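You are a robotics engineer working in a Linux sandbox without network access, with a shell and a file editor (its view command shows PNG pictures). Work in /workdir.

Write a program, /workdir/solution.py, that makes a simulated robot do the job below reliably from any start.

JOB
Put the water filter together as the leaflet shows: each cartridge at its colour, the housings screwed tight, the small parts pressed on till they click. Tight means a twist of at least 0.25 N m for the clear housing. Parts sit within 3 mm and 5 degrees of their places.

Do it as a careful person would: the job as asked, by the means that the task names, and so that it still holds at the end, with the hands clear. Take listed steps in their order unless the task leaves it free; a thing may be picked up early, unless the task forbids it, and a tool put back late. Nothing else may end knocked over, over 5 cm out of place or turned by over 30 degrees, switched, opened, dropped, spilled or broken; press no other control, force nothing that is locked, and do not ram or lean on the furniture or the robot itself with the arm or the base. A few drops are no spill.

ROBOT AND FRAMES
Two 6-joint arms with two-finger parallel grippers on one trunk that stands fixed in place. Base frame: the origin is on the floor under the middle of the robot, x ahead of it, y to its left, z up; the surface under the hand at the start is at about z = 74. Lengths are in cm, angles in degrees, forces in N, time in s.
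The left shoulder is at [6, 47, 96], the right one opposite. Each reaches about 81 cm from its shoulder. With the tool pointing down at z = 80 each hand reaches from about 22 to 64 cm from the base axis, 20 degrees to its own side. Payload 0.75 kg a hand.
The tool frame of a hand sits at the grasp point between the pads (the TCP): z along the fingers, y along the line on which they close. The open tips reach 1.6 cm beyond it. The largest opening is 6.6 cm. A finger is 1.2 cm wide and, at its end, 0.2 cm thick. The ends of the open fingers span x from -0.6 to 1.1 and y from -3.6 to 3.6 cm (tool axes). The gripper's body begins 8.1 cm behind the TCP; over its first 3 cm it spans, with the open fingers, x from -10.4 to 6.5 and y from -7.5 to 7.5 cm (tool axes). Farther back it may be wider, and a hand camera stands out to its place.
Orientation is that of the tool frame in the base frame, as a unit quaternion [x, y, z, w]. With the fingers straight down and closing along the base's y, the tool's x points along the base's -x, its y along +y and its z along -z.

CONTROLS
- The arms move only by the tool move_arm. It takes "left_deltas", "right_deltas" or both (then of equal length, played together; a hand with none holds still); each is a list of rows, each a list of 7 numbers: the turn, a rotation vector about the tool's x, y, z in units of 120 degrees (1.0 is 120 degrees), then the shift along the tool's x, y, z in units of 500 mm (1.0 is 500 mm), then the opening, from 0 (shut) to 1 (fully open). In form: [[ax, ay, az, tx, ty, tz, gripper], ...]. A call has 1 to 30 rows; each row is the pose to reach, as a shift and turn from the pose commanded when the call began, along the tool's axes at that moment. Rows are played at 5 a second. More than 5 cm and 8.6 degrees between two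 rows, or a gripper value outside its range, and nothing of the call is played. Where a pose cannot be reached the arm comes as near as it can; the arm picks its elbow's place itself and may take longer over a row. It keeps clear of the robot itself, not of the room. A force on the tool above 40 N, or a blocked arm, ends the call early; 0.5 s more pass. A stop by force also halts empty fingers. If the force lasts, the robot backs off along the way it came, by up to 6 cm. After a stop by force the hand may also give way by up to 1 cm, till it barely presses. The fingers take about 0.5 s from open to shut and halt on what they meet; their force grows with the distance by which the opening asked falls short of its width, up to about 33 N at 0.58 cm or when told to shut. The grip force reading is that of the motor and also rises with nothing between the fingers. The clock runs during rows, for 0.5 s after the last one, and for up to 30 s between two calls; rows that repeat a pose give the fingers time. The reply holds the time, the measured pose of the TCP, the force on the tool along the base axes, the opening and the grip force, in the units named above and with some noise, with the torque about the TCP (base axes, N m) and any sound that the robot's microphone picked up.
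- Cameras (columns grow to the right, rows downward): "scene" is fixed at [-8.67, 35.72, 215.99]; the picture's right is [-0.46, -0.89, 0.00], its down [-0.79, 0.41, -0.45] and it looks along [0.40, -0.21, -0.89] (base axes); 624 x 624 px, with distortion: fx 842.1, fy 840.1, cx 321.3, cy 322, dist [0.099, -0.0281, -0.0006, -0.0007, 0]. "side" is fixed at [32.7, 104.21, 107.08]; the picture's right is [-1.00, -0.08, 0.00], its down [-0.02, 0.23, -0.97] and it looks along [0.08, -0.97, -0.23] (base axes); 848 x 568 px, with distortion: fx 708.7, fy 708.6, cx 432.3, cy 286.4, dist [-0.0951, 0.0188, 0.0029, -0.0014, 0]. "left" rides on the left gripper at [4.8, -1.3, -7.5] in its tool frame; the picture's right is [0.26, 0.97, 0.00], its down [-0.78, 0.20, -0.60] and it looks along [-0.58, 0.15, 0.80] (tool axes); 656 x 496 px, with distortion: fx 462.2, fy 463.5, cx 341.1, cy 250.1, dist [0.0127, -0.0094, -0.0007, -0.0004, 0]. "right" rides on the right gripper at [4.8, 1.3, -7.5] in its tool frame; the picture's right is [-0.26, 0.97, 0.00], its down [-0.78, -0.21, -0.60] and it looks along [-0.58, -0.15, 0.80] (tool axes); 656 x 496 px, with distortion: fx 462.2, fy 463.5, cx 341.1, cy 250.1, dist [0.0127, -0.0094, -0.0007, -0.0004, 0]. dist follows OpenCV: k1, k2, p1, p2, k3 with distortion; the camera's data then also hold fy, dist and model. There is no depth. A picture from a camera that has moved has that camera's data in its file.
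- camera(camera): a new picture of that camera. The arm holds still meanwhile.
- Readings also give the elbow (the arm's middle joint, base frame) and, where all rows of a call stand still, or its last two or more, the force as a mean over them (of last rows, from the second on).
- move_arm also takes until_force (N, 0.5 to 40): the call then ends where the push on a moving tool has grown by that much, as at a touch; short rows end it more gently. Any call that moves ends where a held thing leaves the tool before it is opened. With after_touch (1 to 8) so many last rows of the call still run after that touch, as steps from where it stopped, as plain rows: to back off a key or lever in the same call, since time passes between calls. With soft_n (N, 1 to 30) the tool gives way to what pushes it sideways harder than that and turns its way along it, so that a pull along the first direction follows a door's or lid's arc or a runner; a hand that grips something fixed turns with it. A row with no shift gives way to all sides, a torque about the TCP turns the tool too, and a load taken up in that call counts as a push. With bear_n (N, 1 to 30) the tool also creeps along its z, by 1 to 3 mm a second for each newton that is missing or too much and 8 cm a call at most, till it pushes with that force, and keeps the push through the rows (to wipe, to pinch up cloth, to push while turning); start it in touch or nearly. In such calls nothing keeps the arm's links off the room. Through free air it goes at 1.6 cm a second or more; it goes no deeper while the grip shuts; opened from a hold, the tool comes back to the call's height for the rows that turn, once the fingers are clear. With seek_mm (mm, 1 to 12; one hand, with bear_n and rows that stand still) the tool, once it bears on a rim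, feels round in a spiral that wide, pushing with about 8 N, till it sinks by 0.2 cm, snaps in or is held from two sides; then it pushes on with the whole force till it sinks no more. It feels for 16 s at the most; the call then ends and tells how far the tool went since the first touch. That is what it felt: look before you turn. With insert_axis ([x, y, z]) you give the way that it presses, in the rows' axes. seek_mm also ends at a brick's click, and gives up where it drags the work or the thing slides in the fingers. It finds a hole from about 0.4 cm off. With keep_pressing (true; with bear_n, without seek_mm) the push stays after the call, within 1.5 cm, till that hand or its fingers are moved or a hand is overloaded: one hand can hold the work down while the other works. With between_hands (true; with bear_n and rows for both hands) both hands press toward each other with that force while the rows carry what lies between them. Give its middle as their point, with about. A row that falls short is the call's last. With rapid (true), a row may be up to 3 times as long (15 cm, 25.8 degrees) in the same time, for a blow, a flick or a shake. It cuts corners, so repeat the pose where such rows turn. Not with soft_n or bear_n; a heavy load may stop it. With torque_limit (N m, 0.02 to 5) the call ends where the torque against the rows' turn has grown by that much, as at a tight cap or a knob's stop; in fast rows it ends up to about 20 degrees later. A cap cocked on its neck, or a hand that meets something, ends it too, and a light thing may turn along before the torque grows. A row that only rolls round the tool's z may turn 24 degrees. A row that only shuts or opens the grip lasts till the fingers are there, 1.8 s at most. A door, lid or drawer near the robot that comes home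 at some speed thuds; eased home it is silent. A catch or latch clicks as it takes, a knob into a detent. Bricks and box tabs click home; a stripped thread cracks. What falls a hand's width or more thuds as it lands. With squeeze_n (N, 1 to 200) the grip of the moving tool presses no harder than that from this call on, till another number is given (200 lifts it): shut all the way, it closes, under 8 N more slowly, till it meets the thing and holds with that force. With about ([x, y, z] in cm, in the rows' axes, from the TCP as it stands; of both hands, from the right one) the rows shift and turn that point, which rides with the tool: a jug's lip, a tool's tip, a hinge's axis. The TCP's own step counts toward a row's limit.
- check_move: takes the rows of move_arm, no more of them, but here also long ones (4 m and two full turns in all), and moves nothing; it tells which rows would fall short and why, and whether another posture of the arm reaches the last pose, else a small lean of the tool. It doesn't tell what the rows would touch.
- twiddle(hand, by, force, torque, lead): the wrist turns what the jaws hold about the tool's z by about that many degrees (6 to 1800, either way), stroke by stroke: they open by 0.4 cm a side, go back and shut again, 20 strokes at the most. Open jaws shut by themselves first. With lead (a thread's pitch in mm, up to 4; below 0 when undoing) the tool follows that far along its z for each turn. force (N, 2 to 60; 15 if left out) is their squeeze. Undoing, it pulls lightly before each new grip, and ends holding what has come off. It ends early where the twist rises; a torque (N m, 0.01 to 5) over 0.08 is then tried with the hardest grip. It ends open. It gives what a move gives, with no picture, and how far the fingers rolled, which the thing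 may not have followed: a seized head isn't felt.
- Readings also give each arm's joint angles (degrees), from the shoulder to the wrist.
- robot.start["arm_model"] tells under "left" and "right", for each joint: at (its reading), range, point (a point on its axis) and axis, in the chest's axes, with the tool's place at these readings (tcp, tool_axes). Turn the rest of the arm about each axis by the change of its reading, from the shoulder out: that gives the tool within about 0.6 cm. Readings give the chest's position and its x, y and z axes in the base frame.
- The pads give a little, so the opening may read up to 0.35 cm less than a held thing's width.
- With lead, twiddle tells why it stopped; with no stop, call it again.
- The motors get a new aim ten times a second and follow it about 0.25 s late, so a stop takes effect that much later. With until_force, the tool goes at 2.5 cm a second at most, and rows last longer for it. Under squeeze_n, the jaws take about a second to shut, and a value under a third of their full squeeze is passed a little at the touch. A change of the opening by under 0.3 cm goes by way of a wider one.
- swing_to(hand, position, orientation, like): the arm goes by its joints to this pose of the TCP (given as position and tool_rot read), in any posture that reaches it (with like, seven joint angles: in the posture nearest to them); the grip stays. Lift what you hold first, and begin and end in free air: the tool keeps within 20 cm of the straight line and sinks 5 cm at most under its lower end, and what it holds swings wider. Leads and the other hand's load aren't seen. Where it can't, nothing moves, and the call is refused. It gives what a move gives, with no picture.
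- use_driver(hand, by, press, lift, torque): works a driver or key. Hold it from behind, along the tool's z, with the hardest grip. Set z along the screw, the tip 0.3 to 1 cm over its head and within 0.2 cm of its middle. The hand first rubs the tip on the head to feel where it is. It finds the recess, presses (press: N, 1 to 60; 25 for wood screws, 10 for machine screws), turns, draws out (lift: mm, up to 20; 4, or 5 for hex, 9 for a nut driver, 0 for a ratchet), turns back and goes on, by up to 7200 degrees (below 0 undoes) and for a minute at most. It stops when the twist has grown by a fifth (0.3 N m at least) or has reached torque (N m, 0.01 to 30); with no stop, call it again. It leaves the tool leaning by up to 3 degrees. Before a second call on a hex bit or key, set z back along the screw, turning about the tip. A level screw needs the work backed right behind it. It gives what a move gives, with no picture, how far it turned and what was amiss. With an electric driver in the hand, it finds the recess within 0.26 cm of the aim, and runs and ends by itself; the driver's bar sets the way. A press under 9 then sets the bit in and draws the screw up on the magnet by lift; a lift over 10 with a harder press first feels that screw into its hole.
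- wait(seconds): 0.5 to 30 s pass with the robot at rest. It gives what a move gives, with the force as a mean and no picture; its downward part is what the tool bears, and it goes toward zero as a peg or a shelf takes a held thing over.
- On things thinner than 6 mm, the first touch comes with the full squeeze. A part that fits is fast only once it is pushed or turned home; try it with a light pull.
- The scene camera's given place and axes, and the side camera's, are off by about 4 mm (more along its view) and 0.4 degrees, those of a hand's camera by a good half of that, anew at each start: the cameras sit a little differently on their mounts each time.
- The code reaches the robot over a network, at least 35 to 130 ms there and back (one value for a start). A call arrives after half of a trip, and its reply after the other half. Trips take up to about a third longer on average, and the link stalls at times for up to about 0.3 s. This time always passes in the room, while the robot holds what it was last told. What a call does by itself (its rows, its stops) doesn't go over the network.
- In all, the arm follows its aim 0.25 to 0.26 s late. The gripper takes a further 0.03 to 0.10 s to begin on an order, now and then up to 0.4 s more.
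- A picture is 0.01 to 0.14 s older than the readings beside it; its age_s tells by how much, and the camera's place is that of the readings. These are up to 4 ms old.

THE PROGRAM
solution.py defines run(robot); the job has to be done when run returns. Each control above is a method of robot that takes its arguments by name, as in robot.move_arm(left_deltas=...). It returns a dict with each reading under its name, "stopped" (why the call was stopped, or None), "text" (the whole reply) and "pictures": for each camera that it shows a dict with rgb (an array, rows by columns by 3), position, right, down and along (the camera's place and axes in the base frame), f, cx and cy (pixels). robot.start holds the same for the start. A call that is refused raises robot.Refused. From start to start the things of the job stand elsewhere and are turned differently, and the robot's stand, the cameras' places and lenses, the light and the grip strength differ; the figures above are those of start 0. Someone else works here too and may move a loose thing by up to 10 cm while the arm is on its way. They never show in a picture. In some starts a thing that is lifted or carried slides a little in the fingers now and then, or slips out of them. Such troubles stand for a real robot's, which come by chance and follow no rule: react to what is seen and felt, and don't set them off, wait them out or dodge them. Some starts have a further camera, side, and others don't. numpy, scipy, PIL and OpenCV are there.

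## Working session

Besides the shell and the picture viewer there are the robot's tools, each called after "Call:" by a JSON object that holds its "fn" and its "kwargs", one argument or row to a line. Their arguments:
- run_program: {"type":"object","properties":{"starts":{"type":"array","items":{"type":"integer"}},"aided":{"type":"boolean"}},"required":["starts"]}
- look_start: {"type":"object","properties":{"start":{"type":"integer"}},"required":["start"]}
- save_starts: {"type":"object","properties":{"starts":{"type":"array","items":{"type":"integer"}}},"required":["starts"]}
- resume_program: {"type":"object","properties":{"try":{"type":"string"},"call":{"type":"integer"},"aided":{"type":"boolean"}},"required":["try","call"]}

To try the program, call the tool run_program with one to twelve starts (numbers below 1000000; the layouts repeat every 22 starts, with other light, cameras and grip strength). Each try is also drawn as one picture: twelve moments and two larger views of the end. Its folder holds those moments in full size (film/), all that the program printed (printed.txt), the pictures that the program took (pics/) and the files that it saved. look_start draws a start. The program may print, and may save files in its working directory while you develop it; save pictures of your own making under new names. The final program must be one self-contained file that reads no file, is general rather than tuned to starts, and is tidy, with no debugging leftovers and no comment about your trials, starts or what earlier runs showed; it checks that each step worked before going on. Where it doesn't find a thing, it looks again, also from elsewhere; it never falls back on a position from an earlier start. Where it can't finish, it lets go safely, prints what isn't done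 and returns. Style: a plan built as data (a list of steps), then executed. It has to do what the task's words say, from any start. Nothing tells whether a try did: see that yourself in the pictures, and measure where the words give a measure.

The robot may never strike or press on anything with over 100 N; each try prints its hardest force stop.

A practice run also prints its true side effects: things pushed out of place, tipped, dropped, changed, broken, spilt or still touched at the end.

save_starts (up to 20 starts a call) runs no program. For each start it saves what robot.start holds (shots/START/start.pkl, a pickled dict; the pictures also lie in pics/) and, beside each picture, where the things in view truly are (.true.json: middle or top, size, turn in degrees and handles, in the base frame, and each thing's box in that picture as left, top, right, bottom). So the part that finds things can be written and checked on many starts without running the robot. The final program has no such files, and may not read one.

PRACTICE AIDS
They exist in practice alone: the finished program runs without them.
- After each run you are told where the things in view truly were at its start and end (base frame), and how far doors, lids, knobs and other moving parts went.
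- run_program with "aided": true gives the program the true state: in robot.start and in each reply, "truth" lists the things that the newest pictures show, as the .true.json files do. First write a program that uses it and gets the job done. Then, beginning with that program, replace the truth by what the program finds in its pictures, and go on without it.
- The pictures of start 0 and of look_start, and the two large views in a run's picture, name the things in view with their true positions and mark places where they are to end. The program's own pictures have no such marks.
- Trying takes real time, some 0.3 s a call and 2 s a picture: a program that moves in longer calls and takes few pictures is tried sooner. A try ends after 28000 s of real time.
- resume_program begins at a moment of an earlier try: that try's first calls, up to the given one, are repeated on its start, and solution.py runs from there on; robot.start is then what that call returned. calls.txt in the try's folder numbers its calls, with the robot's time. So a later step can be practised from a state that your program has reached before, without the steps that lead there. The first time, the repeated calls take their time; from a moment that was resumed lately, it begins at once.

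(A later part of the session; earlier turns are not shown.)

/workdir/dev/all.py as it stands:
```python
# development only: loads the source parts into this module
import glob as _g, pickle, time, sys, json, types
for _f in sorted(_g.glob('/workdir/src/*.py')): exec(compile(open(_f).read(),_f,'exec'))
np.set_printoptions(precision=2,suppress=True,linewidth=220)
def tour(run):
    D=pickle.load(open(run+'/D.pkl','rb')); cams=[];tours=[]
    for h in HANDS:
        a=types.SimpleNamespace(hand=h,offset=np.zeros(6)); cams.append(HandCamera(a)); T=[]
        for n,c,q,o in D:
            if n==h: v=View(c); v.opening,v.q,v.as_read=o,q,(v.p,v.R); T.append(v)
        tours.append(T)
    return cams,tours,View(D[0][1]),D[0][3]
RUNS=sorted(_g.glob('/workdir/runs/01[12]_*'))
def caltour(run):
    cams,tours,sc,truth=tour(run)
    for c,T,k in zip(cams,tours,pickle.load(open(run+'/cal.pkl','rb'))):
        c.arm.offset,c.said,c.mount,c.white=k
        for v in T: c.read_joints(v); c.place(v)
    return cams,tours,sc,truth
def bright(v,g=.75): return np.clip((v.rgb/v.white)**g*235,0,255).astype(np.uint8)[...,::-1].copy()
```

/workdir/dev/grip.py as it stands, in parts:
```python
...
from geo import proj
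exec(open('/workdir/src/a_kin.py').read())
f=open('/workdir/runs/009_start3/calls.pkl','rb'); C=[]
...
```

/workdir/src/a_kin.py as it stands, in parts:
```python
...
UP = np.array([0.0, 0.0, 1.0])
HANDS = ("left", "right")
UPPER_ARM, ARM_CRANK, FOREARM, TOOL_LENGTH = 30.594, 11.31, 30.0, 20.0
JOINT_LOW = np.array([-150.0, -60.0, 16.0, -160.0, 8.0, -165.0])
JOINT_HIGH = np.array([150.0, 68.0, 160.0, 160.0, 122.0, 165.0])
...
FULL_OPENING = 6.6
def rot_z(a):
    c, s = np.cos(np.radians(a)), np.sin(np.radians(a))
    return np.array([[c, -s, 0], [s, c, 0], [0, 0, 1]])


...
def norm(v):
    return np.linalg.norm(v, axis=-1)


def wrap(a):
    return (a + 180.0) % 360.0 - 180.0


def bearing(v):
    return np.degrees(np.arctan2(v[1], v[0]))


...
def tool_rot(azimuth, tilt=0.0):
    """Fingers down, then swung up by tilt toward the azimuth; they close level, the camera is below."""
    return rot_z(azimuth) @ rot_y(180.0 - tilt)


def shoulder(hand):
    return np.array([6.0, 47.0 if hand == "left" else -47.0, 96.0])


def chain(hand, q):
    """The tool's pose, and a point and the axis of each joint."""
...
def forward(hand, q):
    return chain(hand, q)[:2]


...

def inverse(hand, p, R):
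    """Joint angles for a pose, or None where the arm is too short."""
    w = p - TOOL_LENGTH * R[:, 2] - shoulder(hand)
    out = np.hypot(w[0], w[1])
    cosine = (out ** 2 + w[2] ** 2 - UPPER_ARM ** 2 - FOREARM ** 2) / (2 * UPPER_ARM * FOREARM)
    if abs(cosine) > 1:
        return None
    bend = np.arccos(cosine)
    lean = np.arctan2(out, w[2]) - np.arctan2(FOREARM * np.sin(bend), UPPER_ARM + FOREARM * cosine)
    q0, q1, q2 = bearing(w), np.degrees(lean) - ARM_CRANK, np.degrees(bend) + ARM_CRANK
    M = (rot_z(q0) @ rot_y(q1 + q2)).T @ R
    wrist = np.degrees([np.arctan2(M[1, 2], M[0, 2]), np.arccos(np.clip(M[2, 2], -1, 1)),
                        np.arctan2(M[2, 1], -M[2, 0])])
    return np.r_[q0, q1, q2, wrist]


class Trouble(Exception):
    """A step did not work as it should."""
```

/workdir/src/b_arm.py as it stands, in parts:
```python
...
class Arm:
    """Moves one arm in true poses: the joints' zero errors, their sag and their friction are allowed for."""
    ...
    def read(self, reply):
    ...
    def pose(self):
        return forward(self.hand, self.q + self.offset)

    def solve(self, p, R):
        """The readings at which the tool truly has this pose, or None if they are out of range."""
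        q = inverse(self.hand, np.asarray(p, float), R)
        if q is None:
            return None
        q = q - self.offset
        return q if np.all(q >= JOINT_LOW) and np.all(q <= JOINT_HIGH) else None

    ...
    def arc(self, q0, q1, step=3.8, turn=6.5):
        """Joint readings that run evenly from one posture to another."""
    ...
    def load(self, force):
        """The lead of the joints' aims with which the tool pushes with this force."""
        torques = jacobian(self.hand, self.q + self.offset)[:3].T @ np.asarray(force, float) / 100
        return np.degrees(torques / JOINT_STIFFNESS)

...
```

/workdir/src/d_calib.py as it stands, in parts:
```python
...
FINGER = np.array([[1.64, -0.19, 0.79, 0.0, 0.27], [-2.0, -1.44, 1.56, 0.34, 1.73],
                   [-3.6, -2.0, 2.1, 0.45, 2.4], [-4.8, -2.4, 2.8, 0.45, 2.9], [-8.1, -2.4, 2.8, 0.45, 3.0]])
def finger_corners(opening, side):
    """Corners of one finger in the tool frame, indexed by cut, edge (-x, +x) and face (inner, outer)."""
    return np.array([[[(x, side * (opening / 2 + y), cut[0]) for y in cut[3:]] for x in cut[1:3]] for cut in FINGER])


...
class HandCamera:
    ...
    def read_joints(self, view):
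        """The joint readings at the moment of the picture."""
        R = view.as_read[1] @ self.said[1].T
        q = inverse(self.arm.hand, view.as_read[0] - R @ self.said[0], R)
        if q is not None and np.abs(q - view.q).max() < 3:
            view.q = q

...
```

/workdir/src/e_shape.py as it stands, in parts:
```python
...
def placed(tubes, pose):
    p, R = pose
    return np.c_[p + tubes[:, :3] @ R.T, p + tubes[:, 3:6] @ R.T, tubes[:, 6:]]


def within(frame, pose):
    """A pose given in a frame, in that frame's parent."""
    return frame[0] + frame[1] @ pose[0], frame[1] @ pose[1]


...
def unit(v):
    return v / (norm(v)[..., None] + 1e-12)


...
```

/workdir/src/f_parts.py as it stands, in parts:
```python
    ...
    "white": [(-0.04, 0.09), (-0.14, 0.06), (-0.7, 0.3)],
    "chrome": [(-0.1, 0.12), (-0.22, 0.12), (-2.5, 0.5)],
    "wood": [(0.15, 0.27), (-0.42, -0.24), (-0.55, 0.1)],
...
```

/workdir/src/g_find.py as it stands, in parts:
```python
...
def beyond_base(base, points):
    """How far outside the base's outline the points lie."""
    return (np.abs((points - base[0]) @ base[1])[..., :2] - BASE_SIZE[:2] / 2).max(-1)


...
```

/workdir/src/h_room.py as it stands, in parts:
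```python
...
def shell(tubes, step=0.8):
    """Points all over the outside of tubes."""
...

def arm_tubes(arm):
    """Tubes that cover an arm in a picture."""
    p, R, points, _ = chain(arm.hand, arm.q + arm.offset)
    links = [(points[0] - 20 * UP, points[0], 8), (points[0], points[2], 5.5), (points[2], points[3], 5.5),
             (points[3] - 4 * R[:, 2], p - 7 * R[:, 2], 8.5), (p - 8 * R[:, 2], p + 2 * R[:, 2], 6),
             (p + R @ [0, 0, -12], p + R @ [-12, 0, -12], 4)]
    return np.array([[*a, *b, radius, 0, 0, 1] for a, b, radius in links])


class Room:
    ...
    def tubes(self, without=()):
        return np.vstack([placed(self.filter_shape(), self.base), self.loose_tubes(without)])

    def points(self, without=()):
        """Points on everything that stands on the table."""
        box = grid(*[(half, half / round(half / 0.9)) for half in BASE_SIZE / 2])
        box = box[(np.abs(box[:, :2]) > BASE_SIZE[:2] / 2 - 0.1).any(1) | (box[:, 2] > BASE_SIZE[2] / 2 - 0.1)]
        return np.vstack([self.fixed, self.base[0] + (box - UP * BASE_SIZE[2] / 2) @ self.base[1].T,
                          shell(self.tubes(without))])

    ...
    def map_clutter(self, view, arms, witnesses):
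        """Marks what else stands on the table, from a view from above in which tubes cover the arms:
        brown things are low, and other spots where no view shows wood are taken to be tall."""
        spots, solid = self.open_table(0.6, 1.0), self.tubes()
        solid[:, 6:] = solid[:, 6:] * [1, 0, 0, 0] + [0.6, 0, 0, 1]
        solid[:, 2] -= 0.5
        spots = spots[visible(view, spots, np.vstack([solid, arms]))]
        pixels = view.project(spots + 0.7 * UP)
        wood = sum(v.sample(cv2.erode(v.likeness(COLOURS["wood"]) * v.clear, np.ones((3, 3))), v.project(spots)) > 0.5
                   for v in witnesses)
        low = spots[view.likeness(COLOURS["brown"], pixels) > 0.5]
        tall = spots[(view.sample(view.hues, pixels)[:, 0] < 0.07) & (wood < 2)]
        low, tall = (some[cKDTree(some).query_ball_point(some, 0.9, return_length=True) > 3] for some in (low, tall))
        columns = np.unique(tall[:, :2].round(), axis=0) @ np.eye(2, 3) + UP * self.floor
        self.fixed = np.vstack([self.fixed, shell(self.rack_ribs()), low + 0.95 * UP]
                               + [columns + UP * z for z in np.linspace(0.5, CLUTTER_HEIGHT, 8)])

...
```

View /workdir/pics/s.png

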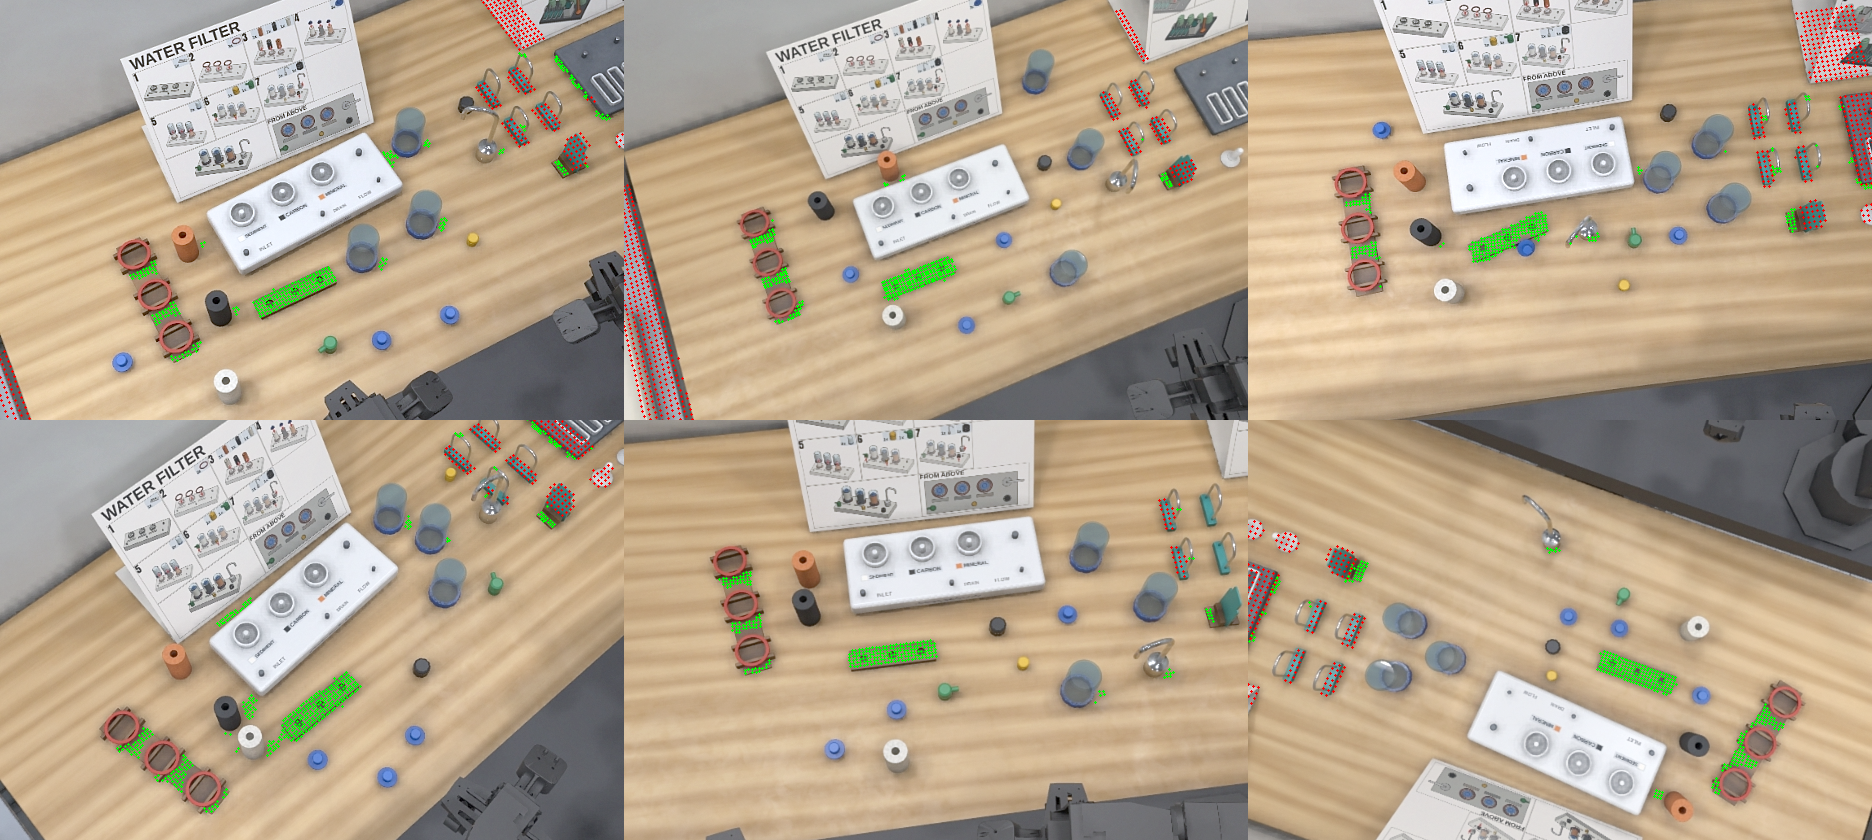

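```bash
cd /workdir; python - <<'E'
s=open('/workdir/src/f_parts.py').read()
s=s.replace('''"chrome": [(-0.1, 0.12), (-0.22, 0.12), (-2.5, 0.5)]''','''"chrome": [(-0.1, 0.07), (-0.13, 0.12), (-2.5, 0.5)]''')
open('/workdir/src/f_parts.py','w').write(s)
s=open('/workdir/src/h_room.py').read()
a=s.index("    links = [(points[0]"); b=s.index("    return np.array([[*a, *b, radius")
s=s[:a]+'''    gripper = [((0, 0, -23), (0, 0, 0), 4), ((0, -8, -9.5), (0, 8, -9.5), 3.5), ((7, 0, -10), (-12, 0, -12), 3)]
    links = [(points[0] - 20 * UP, points[0], 8), (points[0], points[2], 5), (points[2], points[3], 5)]
    links += [(p + R @ a, p + R @ b, radius) for a, b, radius in gripper]
'''+s[b:]
s=s.replace('''        low, tall = (some[cKDTree(some).query_ball_point(some, 0.9, return_length=True) > 3] for some in (low, tall))
''','''        low, tall = patches(low, 40), patches(tall, 4)
''')
s=s.replace('''def arm_tubes(arm):''','''def patches(spots, least):
    """Those of the spots that lie together with at least so many others."""
    tree = cKDTree(spots)
    patch = connected_components(tree.sparse_distance_matrix(tree, 0.7, output_type="coo_matrix"))[1]
    return spots[np.bincount(patch)[patch] >= least]


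def arm_tubes(arm):''')
open('/workdir/src/h_room.py','w').write(s)
E
python dev/sv.py | cut -c1-60,170-
```

```text
     [54.5, -30.1, 81.8] 0.34@20,51 0.23@51,64 0.20@53,-32 0
0:  seal 0.78/0.4 seal 0.74/0.2 seal 0.50/0.3 cart 0.79/0.1 .4 drai 0.61/9.0 elbo 0.60/0.6/-175 knob 0.44/0.3 spou 0.23/0.2/7 9 0 10239 508
     [45.4, -36.4, 81.8] 0.28@47,-38 0.17@79,60
1:  seal 0.83/0.1 seal 0.77/0.2 seal 0.76/0.1 cart 0.73/0.1 .0 drai 0.79/9.0 elbo 0.65/0.7/179 knob 0.69/0.0 spou 0.28/0.6/4 9 0 11850 559
     [45.2, 2.5, 81.8] 0.30@47,1 0.26@42,-51 0.21@51,-53 0.2
2:  seal 0.73/0.1 seal 0.69/0.1 seal 0.68/0.2 cart 0.86/0.1 .1 drai 0.80/9.0 elbo 0.73/0.4/-180 knob 0.61/0.2 spou 0.28/0.1/1 9 0 10200 559
     [52.2, -28.4, 81.8] 0.31@51,-32 0.29@42,-52 0.26@42,-52
8:  seal 0.79/0.3 seal 0.66/0.3 seal 0.62/0.2 cart 0.80/0.1 .3 drai 0.69/9.0 elbo 0.58/0.7/179 knob 0.68/0.1 spou 0.28/1.1/-9 9 0 10370 559
     [40.3, -43.7, 81.8] 0.31@41,-46
9:  seal 0.86/0.3 seal 0.80/0.2 seal 0.76/0.1 cart 0.75/0.2 .2 drai 0.73/9.0 elbo 0.56/0.7/178 knob 0.64/0.2 spou 0.25/0.4/3 7 0 7518 559
     [29.3, -2.5, 81.8] 0.36@48,-47 0.36@31,0 0.34@30,-0 0.3
11:  seal 0.80/0.2 seal 0.71/0.4 seal 0.64/0.2 cart 0.71/0.20.2 drai 0.85/9.0 elbo 0.60/0.5/175 knob 0.75/0.1 spou 0.35/0.3/7 9 0 8772 559
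     [34.0, -13.9, 81.8] 0.38@36,-13 0.31@32,-17 0.20@85,-13
4:  seal 0.84/0.2 seal 0.83/0.1 seal 0.68/0.3 cart 0.84/0.2 .1 drai 0.83/9.0 elbo 0.71/0.5/-176 knob 0.59/0.5 spou 0.36/0.2/7 8 0 8356 559
```

```bash
cd /workdir; grep -h truth runs/01[6-9]*/log.txt runs/02*/log.txt | awk '!s[$0]++' | head -40; grep -v "^   \[" runs/020_start4/log.txt | head -50 | cut -c1-200
```

```text
   truth filter base [56.7, 8.8, 76.7] -90.0 0 [74.0, 79.4]
   truth red seal [59.3, 20.8, 77.8] 53.0 0 [77.6, 78.0]
   truth red seal [61.8, 46.5, 75.8] 106.0 0 [75.6, 76.0]
   truth red seal [70.4, 48.9, 75.8] 106.0 0 [75.6, 76.0]
   truth sediment cartridge [59.3, 20.8, 81.5] -96.0 0 [77.6, 85.4]
   truth blue end cap [28.2, 1.9, 75.1] 3.0 0 [74.0, 76.3]
   truth blue end cap [59.3, 20.8, 85.7] 6.0 0 [84.6, 86.9]
   truth blue end cap [36.4, 15.0, 75.1] -70.0 0 [74.0, 76.3]
   truth clear housing [46.6, -18.9, 78.8] -73.0 0 [74.0, 83.7]
   truth clear housing [59.7, 20.6, 83.9] -67.0 5 [78.7, 89.1]
   truth clear housing [66.9, -18.9, 78.8] 70.0 0 [74.0, 83.7]
   truth clear housing [59.3, 20.8, 83.7] -108.0 0 [78.9, 88.6]
   truth clear housing [59.4, 20.8, 83.6] 164.0 0 [78.8, 88.5]
   truth clear housing [59.4, 20.7, 83.6] 75.0 0 [78.7, 88.4]
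   truth clear housing [59.4, 20.7, 83.5] -16.0 0 [78.6, 88.3]
   truth clear housing [59.5, 20.7, 83.4] -106.0 0 [78.6, 88.3]
   truth clear housing [59.5, 20.7, 83.3] 164.0 0 [78.5, 88.2]
   truth clear housing [59.6, 20.6, 83.3] 74.0 0 [78.4, 88.1]
   truth clear housing [59.7, 20.6, 83.2] -15.0 0 [78.3, 88.0]
   truth clear housing [59.7, 20.6, 83.1] -105.0 0 [78.3, 88.0]
   truth clear housing [59.8, 20.6, 83.0] 165.0 0 [78.2, 87.9]
   truth clear housing [59.8, 20.6, 83.0] 75.0 0 [78.1, 87.8]
   truth clear housing [59.8, 20.6, 82.9] -14.0 0 [78.0, 87.7]
   truth clear housing [59.9, 20.5, 82.8] -78.0 0 [78.0, 87.7]
   truth filter base [57.0, 8.6, 76.7] -92.0 0 [74.0, 79.4]
   truth clear housing [59.8, 20.5, 82.8] -78.0 0 [78.0, 87.7]
   truth filter base [57.1, 8.6, 76.7] -92.0 0 [74.0, 79.4]
   truth clear housing [60.0, 20.5, 82.8] -78.0 0 [78.0, 87.7]
   truth filter base [57.2, 8.6, 76.7] -92.0 0 [74.0, 79.4]
   truth clear housing [60.1, 20.5, 82.8] -79.0 0 [78.0, 87.7]
   truth flow knob [52.7, -4.6, 79.5] -106.0 2 [78.2, 80.8]
   truth flow knob [52.6, -4.7, 79.4] -108.0 2 [78.1, 80.7]
   truth flow knob [52.8, -4.5, 80.5] -106.0 1 [79.2, 81.8]
   truth flow knob [52.6, -4.6, 79.0] -110.0 0 [77.7, 80.2]
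3 [-0.04 -0.05  2.61] [-2.2 -1.5  8.2] ['stopped', 'text', 'time_s', 'truth', 'pictures']
6 [-0.02 -0.08  2.54] [ 0.1 -0.8  9.4] ['stopped', 'text', 'time_s', 'heard', 'truth', 'pictures']
   truth flow knob [52.6, -4.7, 78.9] -105.0 1 [77.6, 80.1]
10 [-0.01 -0.09  2.53] [ 6.3  4.1 13.5] ['stopped', 'text', 'time_s', 'truth', 'pictures']
15 [-0.04 -0.11  2.51] [ 8.   4.8 19.5] ['stopped', 'text', 'time_s', 'truth', 'pictures']
20 [-0.05 -0.1   2.52] [12.8  8.3 24.6] ['stopped', 'text', 'time_s', 'truth', 'pictures']
grip 45.4 [ 0.05 -0.01  8.3 ] [-2.6  2.3  2.8] [-0.15  0.15  0.  ] 5.49
0 15 True 15.1 [0.03 0.06 8.28] [ 5.6 -4.4  0.2] [0.43 0.14 0.08] 5.49
0 -15 True -14.9 [0.02 0.08 8.27] [-0.3  0.7  0.6] [ 0.24 -0.19  0.07] 5.49
0 -45 True -44.1 [0.05 0.12 8.23] [-0.6  0.1  0.2] [-0.15 -0.11  0.07] 5.49
   truth clear housing [46.6, -18.9, 78.8] -73.0 0 [74.0, 83.7]
   truth clear housing [59.6, 20.6, 83.3] 74.0 0 [78.4, 88.1]
   truth clear housing [66.9, -18.9, 78.8] 70.0 0 [74.0, 83.7]
== checkpoint 251 t=292.4 real=169 
grip 45.1 [ 0.1  -0.01  8.46] [-2.7  1.8  5.2] [0.15 0.3  0.08] 5.45
1 15 True 15.0 [0.04 0.04 8.42] [ 4.2 -3.   2.3] [0.53 0.09 0.09] 5.45
1 -15 True -15.1 [0.06 0.11 8.43] [-4.6  2.1  2.4] [ 0.11 -0.31  0.05] 5.45
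1 -45 True -44.6 [0.09 0.15 8.4 ] [-2.9  1.9  2.6] [-0.09 -0.24  0.05] 5.45
   truth clear housing [46.6, -18.9, 78.8] -73.0 0 [74.0, 83.7]
   truth clear housing [59.7, 20.6, 83.2] -15.0 0 [78.3, 88.0]
   truth clear housing [66.9, -18.9, 78.8] 70.0 0 [74.0, 83.7]
== checkpoint 259 t=304.6 real=186 
grip 45.3 [ 0.1  -0.06  8.36] [-7.6  5.1  1.3] [-0.23  0.07 -0.05] 5.45
2 15 True 14.4 [0.   0.01 8.34] [ 5.9 -4.2  0.3] [ 0.68 -0.11  0.05] 5.45
2 -15 True -14.8 [0.06 0.12 8.33] [-4.7  3.2  1.4] [ 0.17 -0.37  0.02] 5.45
2 -45 True -44.4 [0.09 0.19 8.32] [-2.8  1.1  1.6] [-0.1  -0.17  0.06] 5.45
   truth clear housing [46.6, -18.9, 78.8] -73.0 0 [74.0, 83.7]
   truth clear housing [59.7, 20.6, 83.1] -105.0 0 [78.3, 88.0]
   truth clear housing [66.9, -18.9, 78.8] 70.0 0 [74.0, 83.7]
== checkpoint 267 t=316.8 real=206 
grip 45.1 [ 0.13 -0.12  8.41] [-1.8  0.9  3.8] [0.18 0.31 0.09] 5.42
3 15 True 15.3 [ 0.05 -0.01  8.38] [ 2.  -1.2  2.1] [ 0.4  -0.04  0.05] 5.42
3 -15 True -14.8 [0.04 0.14 8.37] [-4.4  2.1  2.7] [ 0.25 -0.08  0.03] 5.42
3 -45 True -44.6 [0.09 0.24 8.35] [-2.6  0.5  1.8] [-0.01 -0.2   0.1 ] 5.44
   truth clear housing [46.6, -18.9, 78.8] -73.0 0 [74.0, 83.7]
   truth clear housing [59.8, 20.6, 83.0] 165.0 0 [78.2, 87.9]
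   truth clear housing [66.9, -18.9, 78.8] 70.0 0 [74.0, 83.7]
== checkpoint 275 t=329.1 real=229 
grip 45.2 [ 0.12 -0.12  8.55] [-2.3  0.9  3.5] [-0.14  0.19  0.03] 5.46
4 15 True 15.0 [0.04 0.   8.5 ] [ 2.1 -2.2  2.7] [0.41 0.16 0.07] 5.46
4 -15 True -14.7 [0.04 0.15 8.53] [-4.5  2.4  3.1] [ 0.23 -0.17  0.02] 5.46
4 -45 True -44.3 [0.1  0.28 8.48] [-3.1  2.3  0.7] [-0.19 -0.19  0.05] 5.46
   truth clear housing [46.6, -18.9, 78.8] -73.0 0 [74.0, 83.7]
   truth clear housing [59.8, 20.6, 83.0] 75.0 0 [78.1, 87.8]
   truth clear housing [66.9, -18.9, 78.8] 70.0 0 [74.0, 83.7]
== checkpoint 283 t=341.2 real=255 
grip 45.0 [ 0.02 -0.26  8.48] [-5.4  4.4  0.6] [-0.15  0.09 -0.07] 5.43
5 15 True 14.9 [-0.12 -0.04  8.44] [ 2.2 -0.7  2.1] [ 0.43 -0.09  0.06] 5.43
5 -15 True -14.7 [-0.1  0.2  8.4] [-7.2  4.6  5.8] [ 0.19 -0.14  0.02] 5.43
5 -45 True -44.7 [0.02 0.4  8.38] [-4.9  2.3  2.2] [ 0.22 -0.12  0.07] 5.43
   truth clear housing [46.6, -18.9, 78.8] -73.0 0 [74.0, 83.7]
   truth clear housing [59.8, 20.6, 82.9] -14.0 0 [78.0, 87.7]
   truth clear housing [66.9, -18.9, 78.8] 70.0 0 [74.0, 83.7]
== checkpoint 291 t=353.8 real=283 
grip 45.5 [ 0.05 -0.25  8.41] [-5.4  3.5  3.4] [-0.14  0.18  0.03] 5.41
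6 15 True 15.0 [-0.08 -0.04  8.37] [ 5.3 -3.2  0.4] [ 0.48 -0.13  0.04] 5.41
```

```bash
cd /workdir; python - <<'E'
s=open('src/a_kin.py').read()
a=s.index("def inverse("); b=s.index("class Trouble")
s=s[:a]+'''def inverse(hand, p, R):
    """Joint angles for a pose or for a stack of poses; NaN where the arm is too short."""
    x, y, z = np.moveaxis(p - TOOL_LENGTH * R[..., 2] - shoulder(hand), -1, 0)
    cosine = (x * x + y * y + z * z - UPPER_ARM ** 2 - FOREARM ** 2) / (2 * UPPER_ARM * FOREARM)
    bend, waist = np.arccos(np.where(np.abs(cosine) <= 1, cosine, np.nan)), np.arctan2(y, x)
    lean = np.arctan2(np.hypot(x, y), z) - np.arctan2(FOREARM * np.sin(bend), UPPER_ARM + FOREARM * cosine)
    c0, s0, c, s = np.cos(waist), np.sin(waist), np.cos(lean + bend), np.sin(lean + bend)
    M = np.moveaxis([[c0 * c, s0 * c, -s], [-s0, c0, 0 * c], [c0 * s, s0 * s, c]], (0, 1), (-2, -1)) @ R
    angles = [waist, lean, bend, np.arctan2(M[..., 1, 2], M[..., 0, 2]), np.arccos(np.clip(M[..., 2, 2], -1, 1)),
              np.arctan2(M[..., 2, 1], -M[..., 2, 0])]
    return np.degrees(np.stack(angles, -1)) + [0, -ARM_CRANK, ARM_CRANK, 0, 0, 0]


def strain(q):
    """How awkward postures are: stretched, near the joints' limits or twisted; infinite out of range."""
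    near = np.maximum(1 - np.minimum(q - JOINT_LOW, JOINT_HIGH - q) / [10, 3, 16, 20, 12, 20], 0)
    cost = 1.5 * (near ** 2).sum(-1) + 0.4 * np.sin(np.radians(q[..., 3])) ** 2
    return np.where(((q >= JOINT_LOW) & (q <= JOINT_HIGH)).all(-1), cost, np.inf)


'''+s[b:]
open('src/a_kin.py','w').write(s)
s=open('src/b_arm.py').read()
s=s.replace('''        q = inverse(self.hand, np.asarray(p, float), R)
        if q is None:
            return None
        q = q - self.offset
''','''        q = inverse(self.hand, np.asarray(p, float), R) - self.offset
''')
open('src/b_arm.py','w').write(s)
s=open('src/d_calib.py').read()
s=s.replace("if q is not None and np.abs(q - view.q).max() < 3:","if np.abs(q - view.q).max() < 3:")
open('src/d_calib.py','w').write(s)
E
cat > src/i_plan.py <<'E'


# ---------------------------------------------------------------- keeping clear

def box_gap(*beyond):
    """The distance from a box, given how far points lie beyond each pair of its faces."""
    return np.sqrt(sum(np.maximum(d, 0) ** 2 for d in beyond)) + np.minimum(functools.reduce(np.maximum, beyond), 0)


def tube_gap(points, tubes):
    axis, length = unit(tubes[:, 3:6] - tubes[:, :3]), norm(tubes[:, 3:6] - tubes[:, :3])
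    along = points @ axis.T - (tubes[:, :3] * axis).sum(1)
    apart = (points ** 2).sum(1)[:, None] - 2 * points @ tubes[:, :3].T + (tubes[:, :3] ** 2).sum(1)
    radial = np.sqrt(np.maximum(apart - along ** 2, 0))
    return box_gap(radial - tubes[:, 6], np.abs(along - length / 2) - length / 2).min(initial=9)


def finger_gap(points, opening):
    """The least distance of points in the tool frame from the fingers."""
    x, y, z = points[(np.abs(points - [0, 0, -3]) < [6, 9.5, 8]).all(1)].T
    low, high, inner, outer = (np.interp(-z, -FINGER[:, 0], FINGER[:, k]) for k in range(1, 5))
    side = np.abs(y) - opening / 2
    return box_gap(np.maximum(low - x, x - high), np.maximum(inner - side, side - outer),
                   np.maximum(z - FINGER[0, 0], FINGER[-1, 0] - z)).min(initial=9)


def body_gap(points, hand):
    """The least distance of points in the tool frame from the rail, the bracket, the wrist and the camera."""
    x, y, z = points[(np.abs(points - [-2, 0, -15]) < [13, 11, 12]).all(1)].T
    y = y if hand == "right" else -y
    return min(gap.min(initial=9) for gap in (
        box_gap(np.abs(x) - np.interp(np.abs(y), [3, 7.5], [3.3, 2.2]), np.abs(y) - 7.5, np.abs(z + 9.6) - 1.5),
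        box_gap(np.abs(x + 7) - 4, np.abs(y) - 2.2, np.abs(z + 11.75) - 2.25),
        box_gap(np.hypot(x, y) - 3.5, np.abs(z + 16.5) - 7),
        np.sqrt((x - 5.4) ** 2 + (y - 1.45) ** 2 + np.maximum(z + 8.3, 0) ** 2 + np.minimum(z + 11, 0) ** 2) - 1.4))


BODY_CORNERS = np.array([(x, side * y, z) for side in (-1, 1) for x, y, z in (
    (6.6, 2.0, -7.4), (6.8, 2.0, -11), (2.2, 7.5, -8.1), (-2.2, 7.5, -8.1), (-11, 2.2, -9.5), (-11, 2.2, -14))])


def heights(p, R, opening):
    """The lowest point of the fingers and of the gripper's body, for a pose or for a stack of poses."""
    fingers = np.array([finger_corners(opening, side) for side in (-1, 1)]).reshape(-1, 3)
    return [p[..., 2] + (R[..., 2, :] @ corners.T).min(-1) for corners in (fingers, BODY_CORNERS)]


def forearm(hand, q):
    points = chain(hand, q)[2]
    return np.array([[*points[2], *points[3], 3.5, 0, 0, 1]])


def clearance(arm, q, points, floor, opening, load):
    """How far the arm, with the tubes that it carries, is from the points and the table in this posture."""
    p, R = forward(arm.hand, q + arm.offset)
    local, carried = (points - p) @ R, placed(load, (p, R))
    near = local[norm(local) < 19]
    slope = norm(unit(carried[:, 3:6] - carried[:, :3])[:, :2])
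    lowest = (np.minimum(carried[:, 2], carried[:, 5]) - carried[:, 6] * slope).min(initial=200)
    return min(finger_gap(near, opening), body_gap(local, arm.hand), tube_gap(near, load),
               tube_gap(points[points[:, 2] > floor + 8], forearm(arm.hand, q + arm.offset)),
               min(lowest, *heights(p, R, opening)) - floor)


def raised(arm, q, level):
    """A posture with the tool turned the same way but at this height at least, drawn in as far as need be."""
    p, R = forward(arm.hand, q + arm.offset)
    inward = unit((shoulder(arm.hand) - p) * [1, 1, 0])
    poses = ((p + max(level - p[2], 0) * UP + back * inward, R) for back in range(24))
    return next((found for found in itertools.starmap(arm.solve, poses) if found is not None), q)


def route(arm, goal, points, floor, load):
    """Joint readings that lead to the goal, as low as the things on the table allow."""
    def gaps(path):
        return np.array([clearance(arm, q, points, floor, arm.opening, load) for q in path])

    ends, best = np.minimum(gaps([arm.q, goal]), 3), (np.inf,)
    for level in (0, 85, 90, 95, 101, 107, 113):
        stops = [arm.q, raised(arm, arm.q, level), raised(arm, goal, level), goal]
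        legs = [(a, b) for a, b in itertools.pairwise(stops) if np.abs(b - a).max() > 0.05] or [(arm.q, goal)]
        fine = [q for a, b in legs for q in arm.arc(a, b, 2.0, 7.0)]
        steps = np.arange(1, len(fine) + 1)
        wanted = np.minimum(np.minimum(ends[0] + 0.4 * steps, ends[1] + 0.4 * steps[::-1]) - 0.5, 2.8)
        best = min(best, (max((wanted - gaps(fine)).max(), 0), level, legs), key=lambda item: item[0])
        if best[0] == 0:
            break
    if best[0] > 1.6:
        raise Trouble("there is no clear way")
    return [q for a, b in best[2] for q in arm.arc(a, b) + [b]][:-1]


# ---------------------------------------------------------------- choosing grasps

# Ways to hold each part: the height on it, its width there, the spot of the pads (x, z), and a cost.
GRIPS = {"seal": [(0.19, 5.86, 0.6, 1.4, 0)],
         "cartridge": [(6.0, 3.9, 0.3, 0.6, 0)],
         "end cap": [(1.7, 1.74, 0.42, 1.25, 0), (1.0, 3.4, 0.3, 1.0, 4)],
         "housing": [(8.0, 5.56, 0.3, 0.6, 0)],
         "drain cap": [(1.3, 1.94, 0.3, 1.0, 0), (1.7, 1.94, 0.42, 1.3, 1)],
         "elbow": [(1.8, 2.34, 0.3, 0.9, 0), (2.3, 2.34, 0.42, 1.25, 1)],
         "spout": [(1.9, 3.5, 0.3, 0.9, 0), (9.0, 0.84, 0.3, 0.6, 2)],
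         "knob": [(1.5, 2.92, 0.3, 0.9, 0)]}
TILTS = (0, 10, 18, 26, 34, 41, 48, 55, 61, 90, 125, -50)
SPINS = np.arange(0, 360, 10)
TO_PICK, TO_LEAVE = 2.4, 1.2  # how much wider than the part the fingers open
REGRASP = 5.0  # the cost of setting a part down and taking it anew


class Hold:
    """One way to hold a kind of part: the tool's poses in the part's frame, one for each spin round its axis."""

    def __init__(self, kind, grip, tilt):
        self.height, self.width, x, z, cost = grip
        self.pad, self.tilt = np.array([x, 0, z]), tilt
        self.R = np.array([tool_rot(spin, tilt) for spin in SPINS])
        self.p = self.height * UP - self.R @ self.pad
        own = shell(SHAPES[kind], 0.3)
        wider = own[(norm(own[:, :2]) > self.width / 2 + 0.15)]
        self.cost = np.full(len(SPINS), cost + min(((tilt - 28) / 24) ** 2, 3.0))
        for k, (p, R) in enumerate(zip(self.p, self.R)):
            fingers = min(finger_gap((wider - p) @ R + [0, 0, back], opening)
                          for back, opening in ((0, self.width), (2, self.opening(TO_LEAVE)), (4, FULL_OPENING)))
            body = body_gap((own - p) @ R, "right")
            self.cost[k] += cramp(min(5 * fingers, body)) / 2

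    def opening(self, more):
        return min(self.width + more, FULL_OPENING)


@functools.cache
def holds(kind):
    return [Hold(kind, grip, tilt) for grip in GRIPS[kind] for tilt in TILTS]


def cramp(gap):
    return 6 * max(1 - gap / 2.5, 0) ** 2 if gap > 0.25 else np.inf


def stand_costs(arm, hold, p, R, points, floor, rise, more, enough=None):
    """The cost of each of several tool poses at which a part is taken or left. The tool goes `rise` straight up
    with the part, and back along its fingers without it. Only the `enough` easiest poses that work are judged."""
    opening = hold.opening(more)
    moves = [(p, opening), (p - 4 * R[:, :, 2], opening), (p + rise * UP, hold.width)]
    q = np.array([inverse(arm.hand, at, R) - arm.offset for at, _ in moves])
    tips, body = heights(p, R, opening)
    cost = np.where((tips > floor - 0.2) & (body > floor + 0.5), strain(q).max(0), np.inf)
    worked = 0
    for k in np.argsort(cost)[:np.isfinite(cost).sum()]:
        if worked == enough:
            cost[k] = np.inf
            continue
        above = points[points[:, 2] > min(tips[k], body[k] - 2.5) - 0.03]
        gap = min(body[k] - floor, tube_gap(above[above[:, 2] > floor + 8], forearm(arm.hand, q[0, k] + arm.offset)))
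        for at, width in moves:
            if gap > 0.25:
                local = (above - at[k]) @ R[k]
                gap = min(gap, 2.5 * finger_gap(local[above[:, 2] > tips[k] - 0.03], width), body_gap(local, arm.hand))
        cost[k] += cramp(gap)
        worked += gap > 1.8
    return cost


def nearby(points, pose):
    return points[norm((points - pose[0])[:, :2]) < 32]


def all_stands(arms, kind, pose, points, floor, rise, more):
    """The costs of taking or leaving a part in this pose, by arm, hold and spin."""
    points, enough = nearby(points, pose), None if kind in POINTED else 2
    costs = np.full((len(arms), len(holds(kind)), len(SPINS)), np.inf)
    for (i, arm), (j, hold) in itertools.product(enumerate(arms), enumerate(holds(kind))):
        if np.isfinite(hold.cost).any():
            costs[i, j] = stand_costs(arm, hold, pose[0] + hold.p @ pose[1].T, pose[1] @ hold.R,
                                      points, floor, rise, more, enough)
    return costs
E
cat > dev/pl.py <<'E'
import sys; sys.path.insert(0,'/workdir/dev')
from geomfit import *
ARMS=[Arm.__new__(Arm) for h in HANDS]
for a,h in zip(ARMS,HANDS): a.hand=h; a.offset=np.zeros(6)
def show(kind,c):
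    c=c+np.array([h.cost for h in holds(kind)]); i,j,k=np.unravel_index(c.argmin(),c.shape)
    return f"{c.min():.1f}{'LR'[i]}{holds(kind)[j].tilt}/{int(wrap(SPINS[k]))}" if np.isfinite(c.min()) else 'X'
def seats(room,base):
    r=copy.deepcopy(room); r.base=base; out=[]
    for p in r.parts: p.pose=None
    L=[('seal',s,0,0,3) for s in SOCKETS]+[('cartridge',s,0,0,3) for s in SOCKETS]+[('end cap',s,6.95,0,2) for s in SOCKETS]+[('housing',s,.4,0,10) for s in SOCKETS]+[('drain cap',POSTS['drain cap'],0,0,2),('elbow',POSTS['elbow'],0,180,2),('spout',POSTS['spout'],0,0,2),('knob',POSTS['knob'],0,0,2)]
    for kind,at,z,yaw,rise in L:
        seat=(np.r_[at,z],rot_z(yaw)); pose=within(base,seat)
        if kind not in POINTED: pose=(pose[0],np.eye(3))
        P=r.points(); P=P[(norm((P-pose[0])[:,:2])>SHAPES[kind][:,6].max()+.1)]
        out.append((kind,all_stands(ARMS,kind,pose,P,r.floor,rise,TO_LEAVE)))
        next(p for p in r.parts if p.kind==kind and not p.seat).seat=seat
    return out
if __name__=='__main__':
    t0=time.time()
    for k in GRIPS: print(k,[(h.tilt,int(np.isfinite(h.cost).sum()),round(float(h.cost.min()),1)) for h in holds(k)])
    print(time.time()-t0)
    for s in (0,1,2,8,9,11,4):
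        room=pickle.load(open(f'/tmp/room_{s}.pkl','rb')); t0=time.time()
        print(s,'seats',' '.join(k[:3]+' '+show(k,c) for k,c in seats(room,room.base)),round(time.time()-t0,1)); t0=time.time(); o=''
        for p in room.parts:
            o+=' '+p.kind[:3]+' '+show(p.kind,all_stands(ARMS,p.kind,p.pose,room.points([p]),room.floor,4,TO_PICK)); p.pose=None
        print('  picks',o,round(time.time()-t0,1))
E
python dev/pl.py
```

```text
seal [(0, 36, 1.4), (10, 36, 0.6), (18, 36, 0.2), (26, 36, 0.0), (34, 36, 0.1), (41, 36, 0.3), (48, 36, 0.7), (55, 36, 1.3), (61, 36, 1.9), (90, 36, 3.0), (125, 36, 3.0), (-50, 36, 3.0)]
cartridge [(0, 36, 1.4), (10, 36, 0.6), (18, 36, 0.2), (26, 36, 0.0), (34, 36, 0.1), (41, 36, 0.3), (48, 36, 0.7), (55, 36, 1.3), (61, 36, 1.9), (90, 36, 3.0), (125, 36, 3.0), (-50, 36, 3.0)]
end cap [(0, 36, 1.4), (10, 36, 0.6), (18, 36, 0.2), (26, 36, 0.0), (34, 36, 0.1), (41, 36, 0.3), (48, 36, 0.7), (55, 36, 1.4), (61, 36, 2.3), (90, 0, inf), (125, 0, inf), (-50, 36, 4.3), (0, 36, 5.4), (10, 36, 4.6), (18, 36, 4.2), (26, 36, 4.0), (34, 36, 4.1), (41, 36, 4.3), (48, 36, 4.7), (55, 36, 5.3), (61, 36, 5.9), (90, 36, 7.0), (125, 36, 7.0), (-50, 36, 7.0)]
housing [(0, 36, 1.4), (10, 36, 0.6), (18, 36, 0.2), (26, 36, 0.0), (34, 36, 0.1), (41, 36, 0.3), (48, 36, 0.7), (55, 36, 1.3), (61, 36, 1.9), (90, 36, 3.0), (125, 36, 4.5), (-50, 36, 3.0)]
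drain cap [(0, 36, 1.4), (10, 36, 0.6), (18, 36, 0.2), (26, 36, 0.0), (34, 36, 0.1), (41, 36, 0.3), (48, 36, 0.7), (55, 36, 1.3), (61, 36, 1.9), (90, 36, 3.0), (125, 36, 3.0), (-50, 36, 3.0), (0, 36, 2.4), (10, 36, 1.6), (18, 36, 1.2), (26, 36, 1.0), (34, 36, 1.1), (41, 36, 1.3), (48, 36, 1.7), (55, 36, 2.3), (61, 36, 2.9), (90, 36, 4.0), (125, 36, 4.0), (-50, 36, 4.0)]
elbow [(0, 17, 1.4), (10, 18, 0.6), (18, 16, 0.2), (26, 16, 0.0), (34, 15, 0.1), (41, 14, 0.3), (48, 14, 0.7), (55, 14, 1.3), (61, 13, 1.9), (90, 12, 3.0), (125, 13, 3.0), (-50, 14, 3.0), (0, 19, 2.4), (10, 20, 1.6), (18, 18, 1.2), (26, 18, 1.0), (34, 18, 1.1), (41, 17, 1.3), (48, 16, 1.7), (55, 16, 2.3), (61, 16, 2.9), (90, 16, 4.0), (125, 15, 4.0), (-50, 15, 4.0)]
spout [(0, 0, inf), (10, 0, inf), (18, 0, inf), (26, 0, inf), (34, 0, inf), (41, 17, 1.0), (48, 23, 0.7), (55, 27, 1.3), (61, 31, 1.9), (90, 36, 3.0), (125, 36, 3.0), (-50, 30, 3.0), (0, 2, 3.4), (10, 4, 2.6), (18, 6, 2.2), (26, 10, 2.0), (34, 20, 2.1), (41, 22, 2.3), (48, 24, 2.7), (55, 26, 3.3), (61, 26, 3.9), (90, 30, 5.0), (125, 36, 5.5), (-50, 26, 5.0)]
knob [(0, 36, 1.4), (10, 36, 0.6), (18, 36, 0.2), (26, 36, 0.0), (34, 36, 0.1), (41, 36, 0.3), (48, 36, 0.7), (55, 36, 1.3), (61, 36, 1.9), (90, 36, 3.0), (125, 36, 3.0), (-50, 36, 3.0)]
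1.248121738433838
0 seats sea 3.7L26/-20 sea 3.7L34/-20 sea 4.3R41/40 car 0.0L26/-30 car 0.0L26/-40 car 0.3R41/40 end 0.0L26/-30 end 0.0L26/-40 end 0.3R41/40 hou 0.0L26/-30 hou 0.2L34/-60 hou 0.7R48/40 dra 0.0L26/-30 elb 0.1L26/-170 spo 2.1R48/90 kno 0.0R26/40 1.4
  picks  sea 0.1L26/-110 sea 0.1L26/-90 sea 0.1L26/-110 car 0.0L26/-20 car 0.0L26/100 car 0.1L26/90 hou 0.0R26/30 hou 0.0R26/40 hou 0.0R26/50 end 0.1L26/120 end 0.0R26/70 end 0.0L26/-70 dra 0.1R26/-80 elb 0.0R26/-20 kno 2.3R10/-80 spo 1.3R48/-70 1.4
1 seats sea 4.0L34/20 sea 4.1L34/-20 sea 3.6R34/40 car 0.0L26/-30 car 0.1L34/-30 car 0.0R26/40 end 0.0L26/-30 end 0.1L34/-40 end 0.0R26/40 hou 0.0L26/-30 hou 0.7R48/50 hou 0.1R34/40 dra 0.0R26/30 elb 0.1L26/-170 spo 2.1R48/90 kno 0.0R26/40 1.6
  picks  sea 0.1L26/110 sea 0.1L26/-70 sea 0.1L26/110 car 1.3L48/-30 car 0.0L26/-20 car 0.0L26/-170 hou 0.0R26/150 hou 0.3R41/10 hou 0.0R26/-80 end 0.0L26/-160 end 0.0R26/60 end 0.0R26/40 dra 0.0R26/160 elb 0.0L26/20 kno 0.0R26/20 spo 1.6R48/80 1.4
2 seats sea 4.2R34/20 sea 3.9L26/-20 sea 3.7L34/40 car 0.1R34/40 car 0.0L26/-40 car 0.0L26/-30 end 0.1R34/40 end 0.0L26/-40 end 0.0L26/-30 hou 0.1R34/40 hou 0.1L34/-40 hou 0.0L26/-30 dra X elb 4.9R55/150 spo 1.6L55/-100 kno X 1.1
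  picks  sea 0.1L26/-110 sea 0.1L26/-110 sea 0.1L26/-110 car 0.0L26/-10 car 0.0L26/110 car 0.1L26/90 hou 0.0R26/30 hou 0.0R26/20 hou 0.0R26/30 end 0.0L26/-10 end 0.0R26/170 end 0.0L26/-170 dra 0.0L26/-60 elb 0.1R26/20 kno 0.1R34/30 spo 1.0R48/-40 1.3
8 seats sea 3.7L26/-20 sea 3.7L34/-20 sea 6.6L55/-70 car 0.0L26/-30 car 0.0L26/-30 car 0.4L41/-20 end 0.0L26/-30 end 0.0L26/-30 end 0.3L41/-40 hou 0.0L26/-30 hou 0.1L34/-60 hou 1.6L55/0 dra 0.0L26/-30 elb 0.1L26/-170 spo 2.1R48/100 kno 0.0R26/40 1.4
  picks  sea 0.1L26/-90 sea 0.1L26/120 sea 0.1L26/-100 car 0.0L26/-10 car 0.0L26/-150 car 0.0L26/-150 hou 0.0R26/40 hou 0.1R26/-60 hou 0.0R26/30 end 0.0R26/70 end 0.1R34/70 end 0.1L26/-150 dra 2.3R10/-80 elb 0.1R26/170 kno 0.0R26/60 spo 1.7R48/-80 1.4
9 seats sea X sea 5.1R41/40 sea 3.4R34/40 car X car 0.3R41/30 car 0.1R34/30 end 2.3R55/40 end 0.3R41/30 end 0.1R34/30 hou 3.0L61/-30 hou 0.7R48/30 hou 0.1R34/30 dra 0.0R26/30 elb 0.9L41/-160 spo 2.1R48/90 kno 0.0R26/40 0.9
  picks  sea 0.2L26/80 sea 0.1L26/-60 sea 0.2L34/-50 car 0.7L34/-40 car 0.0L26/-30 car 0.0L26/-60 hou 0.0R26/10 hou 0.0R26/-130 hou 0.1R26/-100 end 0.0R26/150 end 0.0L26/-60 end 0.0R26/60 dra 0.0R26/160 elb 0.0L26/20 kno 0.0R26/20 spo 1.0R48/0 1.2
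11 seats sea 3.6L34/20 sea 4.3L26/-10 sea 4.8L41/-40 car 0.0L26/-20 car 0.0L26/-20 car 0.3L41/-20 end 0.0L26/-20 end 0.1L34/-20 end 0.3L41/-30 hou 0.0L26/-20 hou 0.2L34/-10 hou 1.0L48/-10 dra 0.0L26/-30 elb 0.1L26/-170 spo 3.4L55/70 kno 0.1L34/-30 1.2
  picks  sea 0.0L26/-130 sea 0.1L26/-110 sea 0.1L26/-100 car 0.0L26/-10 car 0.0L26/-10 car 0.1L26/-150 hou 0.0R26/40 hou 0.0R26/30 hou 0.0R26/30 end 0.0R26/60 end 0.0L26/-170 end 0.0L26/-140 dra 0.0L26/-20 elb 0.1L26/-160 kno 0.0L26/-40 spo 1.0L48/-40 1.3
4 seats sea 3.7L26/20 sea 3.9L34/-70 sea 3.6L34/-60 car 0.0L26/-30 car 0.0L26/-30 car 0.1L34/-30 end 0.0L26/-30 end 0.0L26/-30 end 0.1L34/-40 hou 0.0L26/-30 hou 0.0L26/-50 hou 0.8R48/40 dra 0.0L26/-30 elb 0.1L26/-170 spo 2.0R48/90 kno 0.0R26/40 1.7
  picks  sea 0.0L26/130 sea 0.1L26/-100 sea 0.2L34/-50 car 0.0L26/-10 car 0.1L26/90 car 0.1L26/-130 hou 0.0R26/20 hou 0.0R26/30 hou 0.0L26/-50 end 0.0L26/80 end 0.0L26/-150 end 0.0R26/70 dra 0.0L26/-60 elb 0.0R26/170 kno 0.1R26/-70 spo 0.9R48/50 1.3
```

```bash
cd /workdir; cat > /tmp/a.py <<'E'
import sys; sys.path.insert(0,'/workdir/dev')
from pl import *
room=pickle.load(open('/tmp/room_2.pkl','rb')); print(room.base[0],bearing(room.base[1][:,0]))
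for p in room.parts: p.pose=None
for p,s in zip([p for p in room.parts if p.kind=='housing'],SOCKETS): p.seat=(np.r_[s,.4],np.eye(3))
b0=room.base; low=room.fixed[np.abs(room.fixed[:,2]-room.floor-.95)<.01]
for dyaw in (-15,0,15):
  for dx in (0,-3,-6,-9):
    o=f'{dyaw:4d} {dx:3d} '
    for dy in (-4,0,4,8,12):
        room.base=(b0[0]+[dx,dy,0],rot_z(dyaw)@b0[1]); P0=room.points(); o+=f' |{beyond_base(room.base,room.fixed[room.fixed[:,2]<room.floor+3.8]).min():4.1f}'
        for kind,yaw in (('drain cap',0),('elbow',180),('knob',0)):
            pose=within(room.base,(np.r_[POSTS[kind],0],rot_z(yaw))); P=P0[(norm((P0-pose[0])[:,:2])>SHAPES[kind][:,6].max()+.1)]
            o+=' '+show(kind,all_stands(ARMS,kind,pose if kind in POINTED else (pose[0],np.eye(3)),P,room.floor,2,TO_LEAVE)).split('/')[0].ljust(6)
    print(o)
E
python /tmp/a.py
```

```text
[60.39  8.76 77.69] 92.38455794413952
 -15   0  |-0.3 X      0.2R34 0.2L34 |-0.4 X      0.4R34 0.2L34 |-0.5 X      0.9R48 0.2L34 |-0.6 X      2.2R48 0.1L26 |-0.5 X      X      0.1L26
 -15  -3  | 0.1 X      0.1R26 0.1L26 |-0.8 X      0.2R34 0.1L26 |-1.7 X      0.4R34 0.1L26 |-2.6 X      0.9R48 0.1L26 |-3.4 X      2.6R48 0.1L26
 -15  -6  |-2.9 X      0.1R26 0.1L26 |-3.7 X      0.1R26 0.1L26 |-4.6 X      0.2R34 0.1L26 |-5.5 X      0.4R34 0.1L26 |-6.2 4.5L0  0.9R48 0.1L26
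 -15  -9  |-5.8 X      0.1R26 0.1L26 |-6.7 X      0.1R26 0.1L26 |-7.0 X      0.1R26 0.1L26 |-7.0 4.0L0  0.2R34 0.1L26 |-7.0 3.2L10 0.4R41 0.1L26
   0   0  | 1.9 X      3.2R55 0.0L26 | 2.1 X      4.9R55 0.0L26 | 2.3 X      X      0.1L26 | 2.4 X      X      0.1L26 | 1.9 X      X      0.1L26
   0  -3  |-1.1 X      1.7R48 0.0L26 |-0.9 X      2.0R48 0.1L26 |-0.7 X      4.1R48 0.1L26 |-0.6 X      X      0.1L26 |-0.4 X      X      0.1L26
   0  -6  |-4.1 X      0.5R34 0.0L26 |-3.9 X      0.5R41 0.1L26 |-3.7 X      1.7R41 0.1L26 |-3.6 4.5L55 3.5R55 0.1L26 |-3.4 3.6L0  X      0.1L26
   0  -9  |-7.0 6.3L55 0.2R34 0.0L26 |-6.9 4.5L55 0.2R34 0.1L26 |-6.7 2.7L48 0.5R41 0.1L26 |-6.6 2.2L48 1.6R41 0.0L26 |-6.4 0.6L10 3.4R55 0.0L26
  15   0  | 0.0 X      X      0.0L26 |-0.1 X      X      0.0L26 |-0.4 8.4L61 X      0.0L26 |-0.4 8.0L61 X      0.1L26 |-0.7 8.0L61 X      0.1L26
  15  -3  |-2.8 8.0L61 X      0.0L26 |-1.6 8.0L61 X      0.0L26 |-0.4 3.3L55 X      0.1L26 | 0.7 3.3L55 X      0.1L26 | 1.1 3.0L41 X      0.1L26
  15  -6  |-5.7 3.3L55 4.5R48 0.0L26 |-4.5 3.3L55 X      0.0L26 |-3.3 1.1L48 X      0.0L26 |-2.1 1.1L48 X      0.0L26 |-0.9 0.5L41 X      0.0L26
  15  -9  |-7.0 1.2L48 2.0R48 0.0L26 |-7.0 1.2L48 4.1R48 0.0L26 |-6.2 0.5L41 X      0.0L26 |-5.0 0.2L34 X      0.0L26 |-3.8 0.1L26 X      0.0L26
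```

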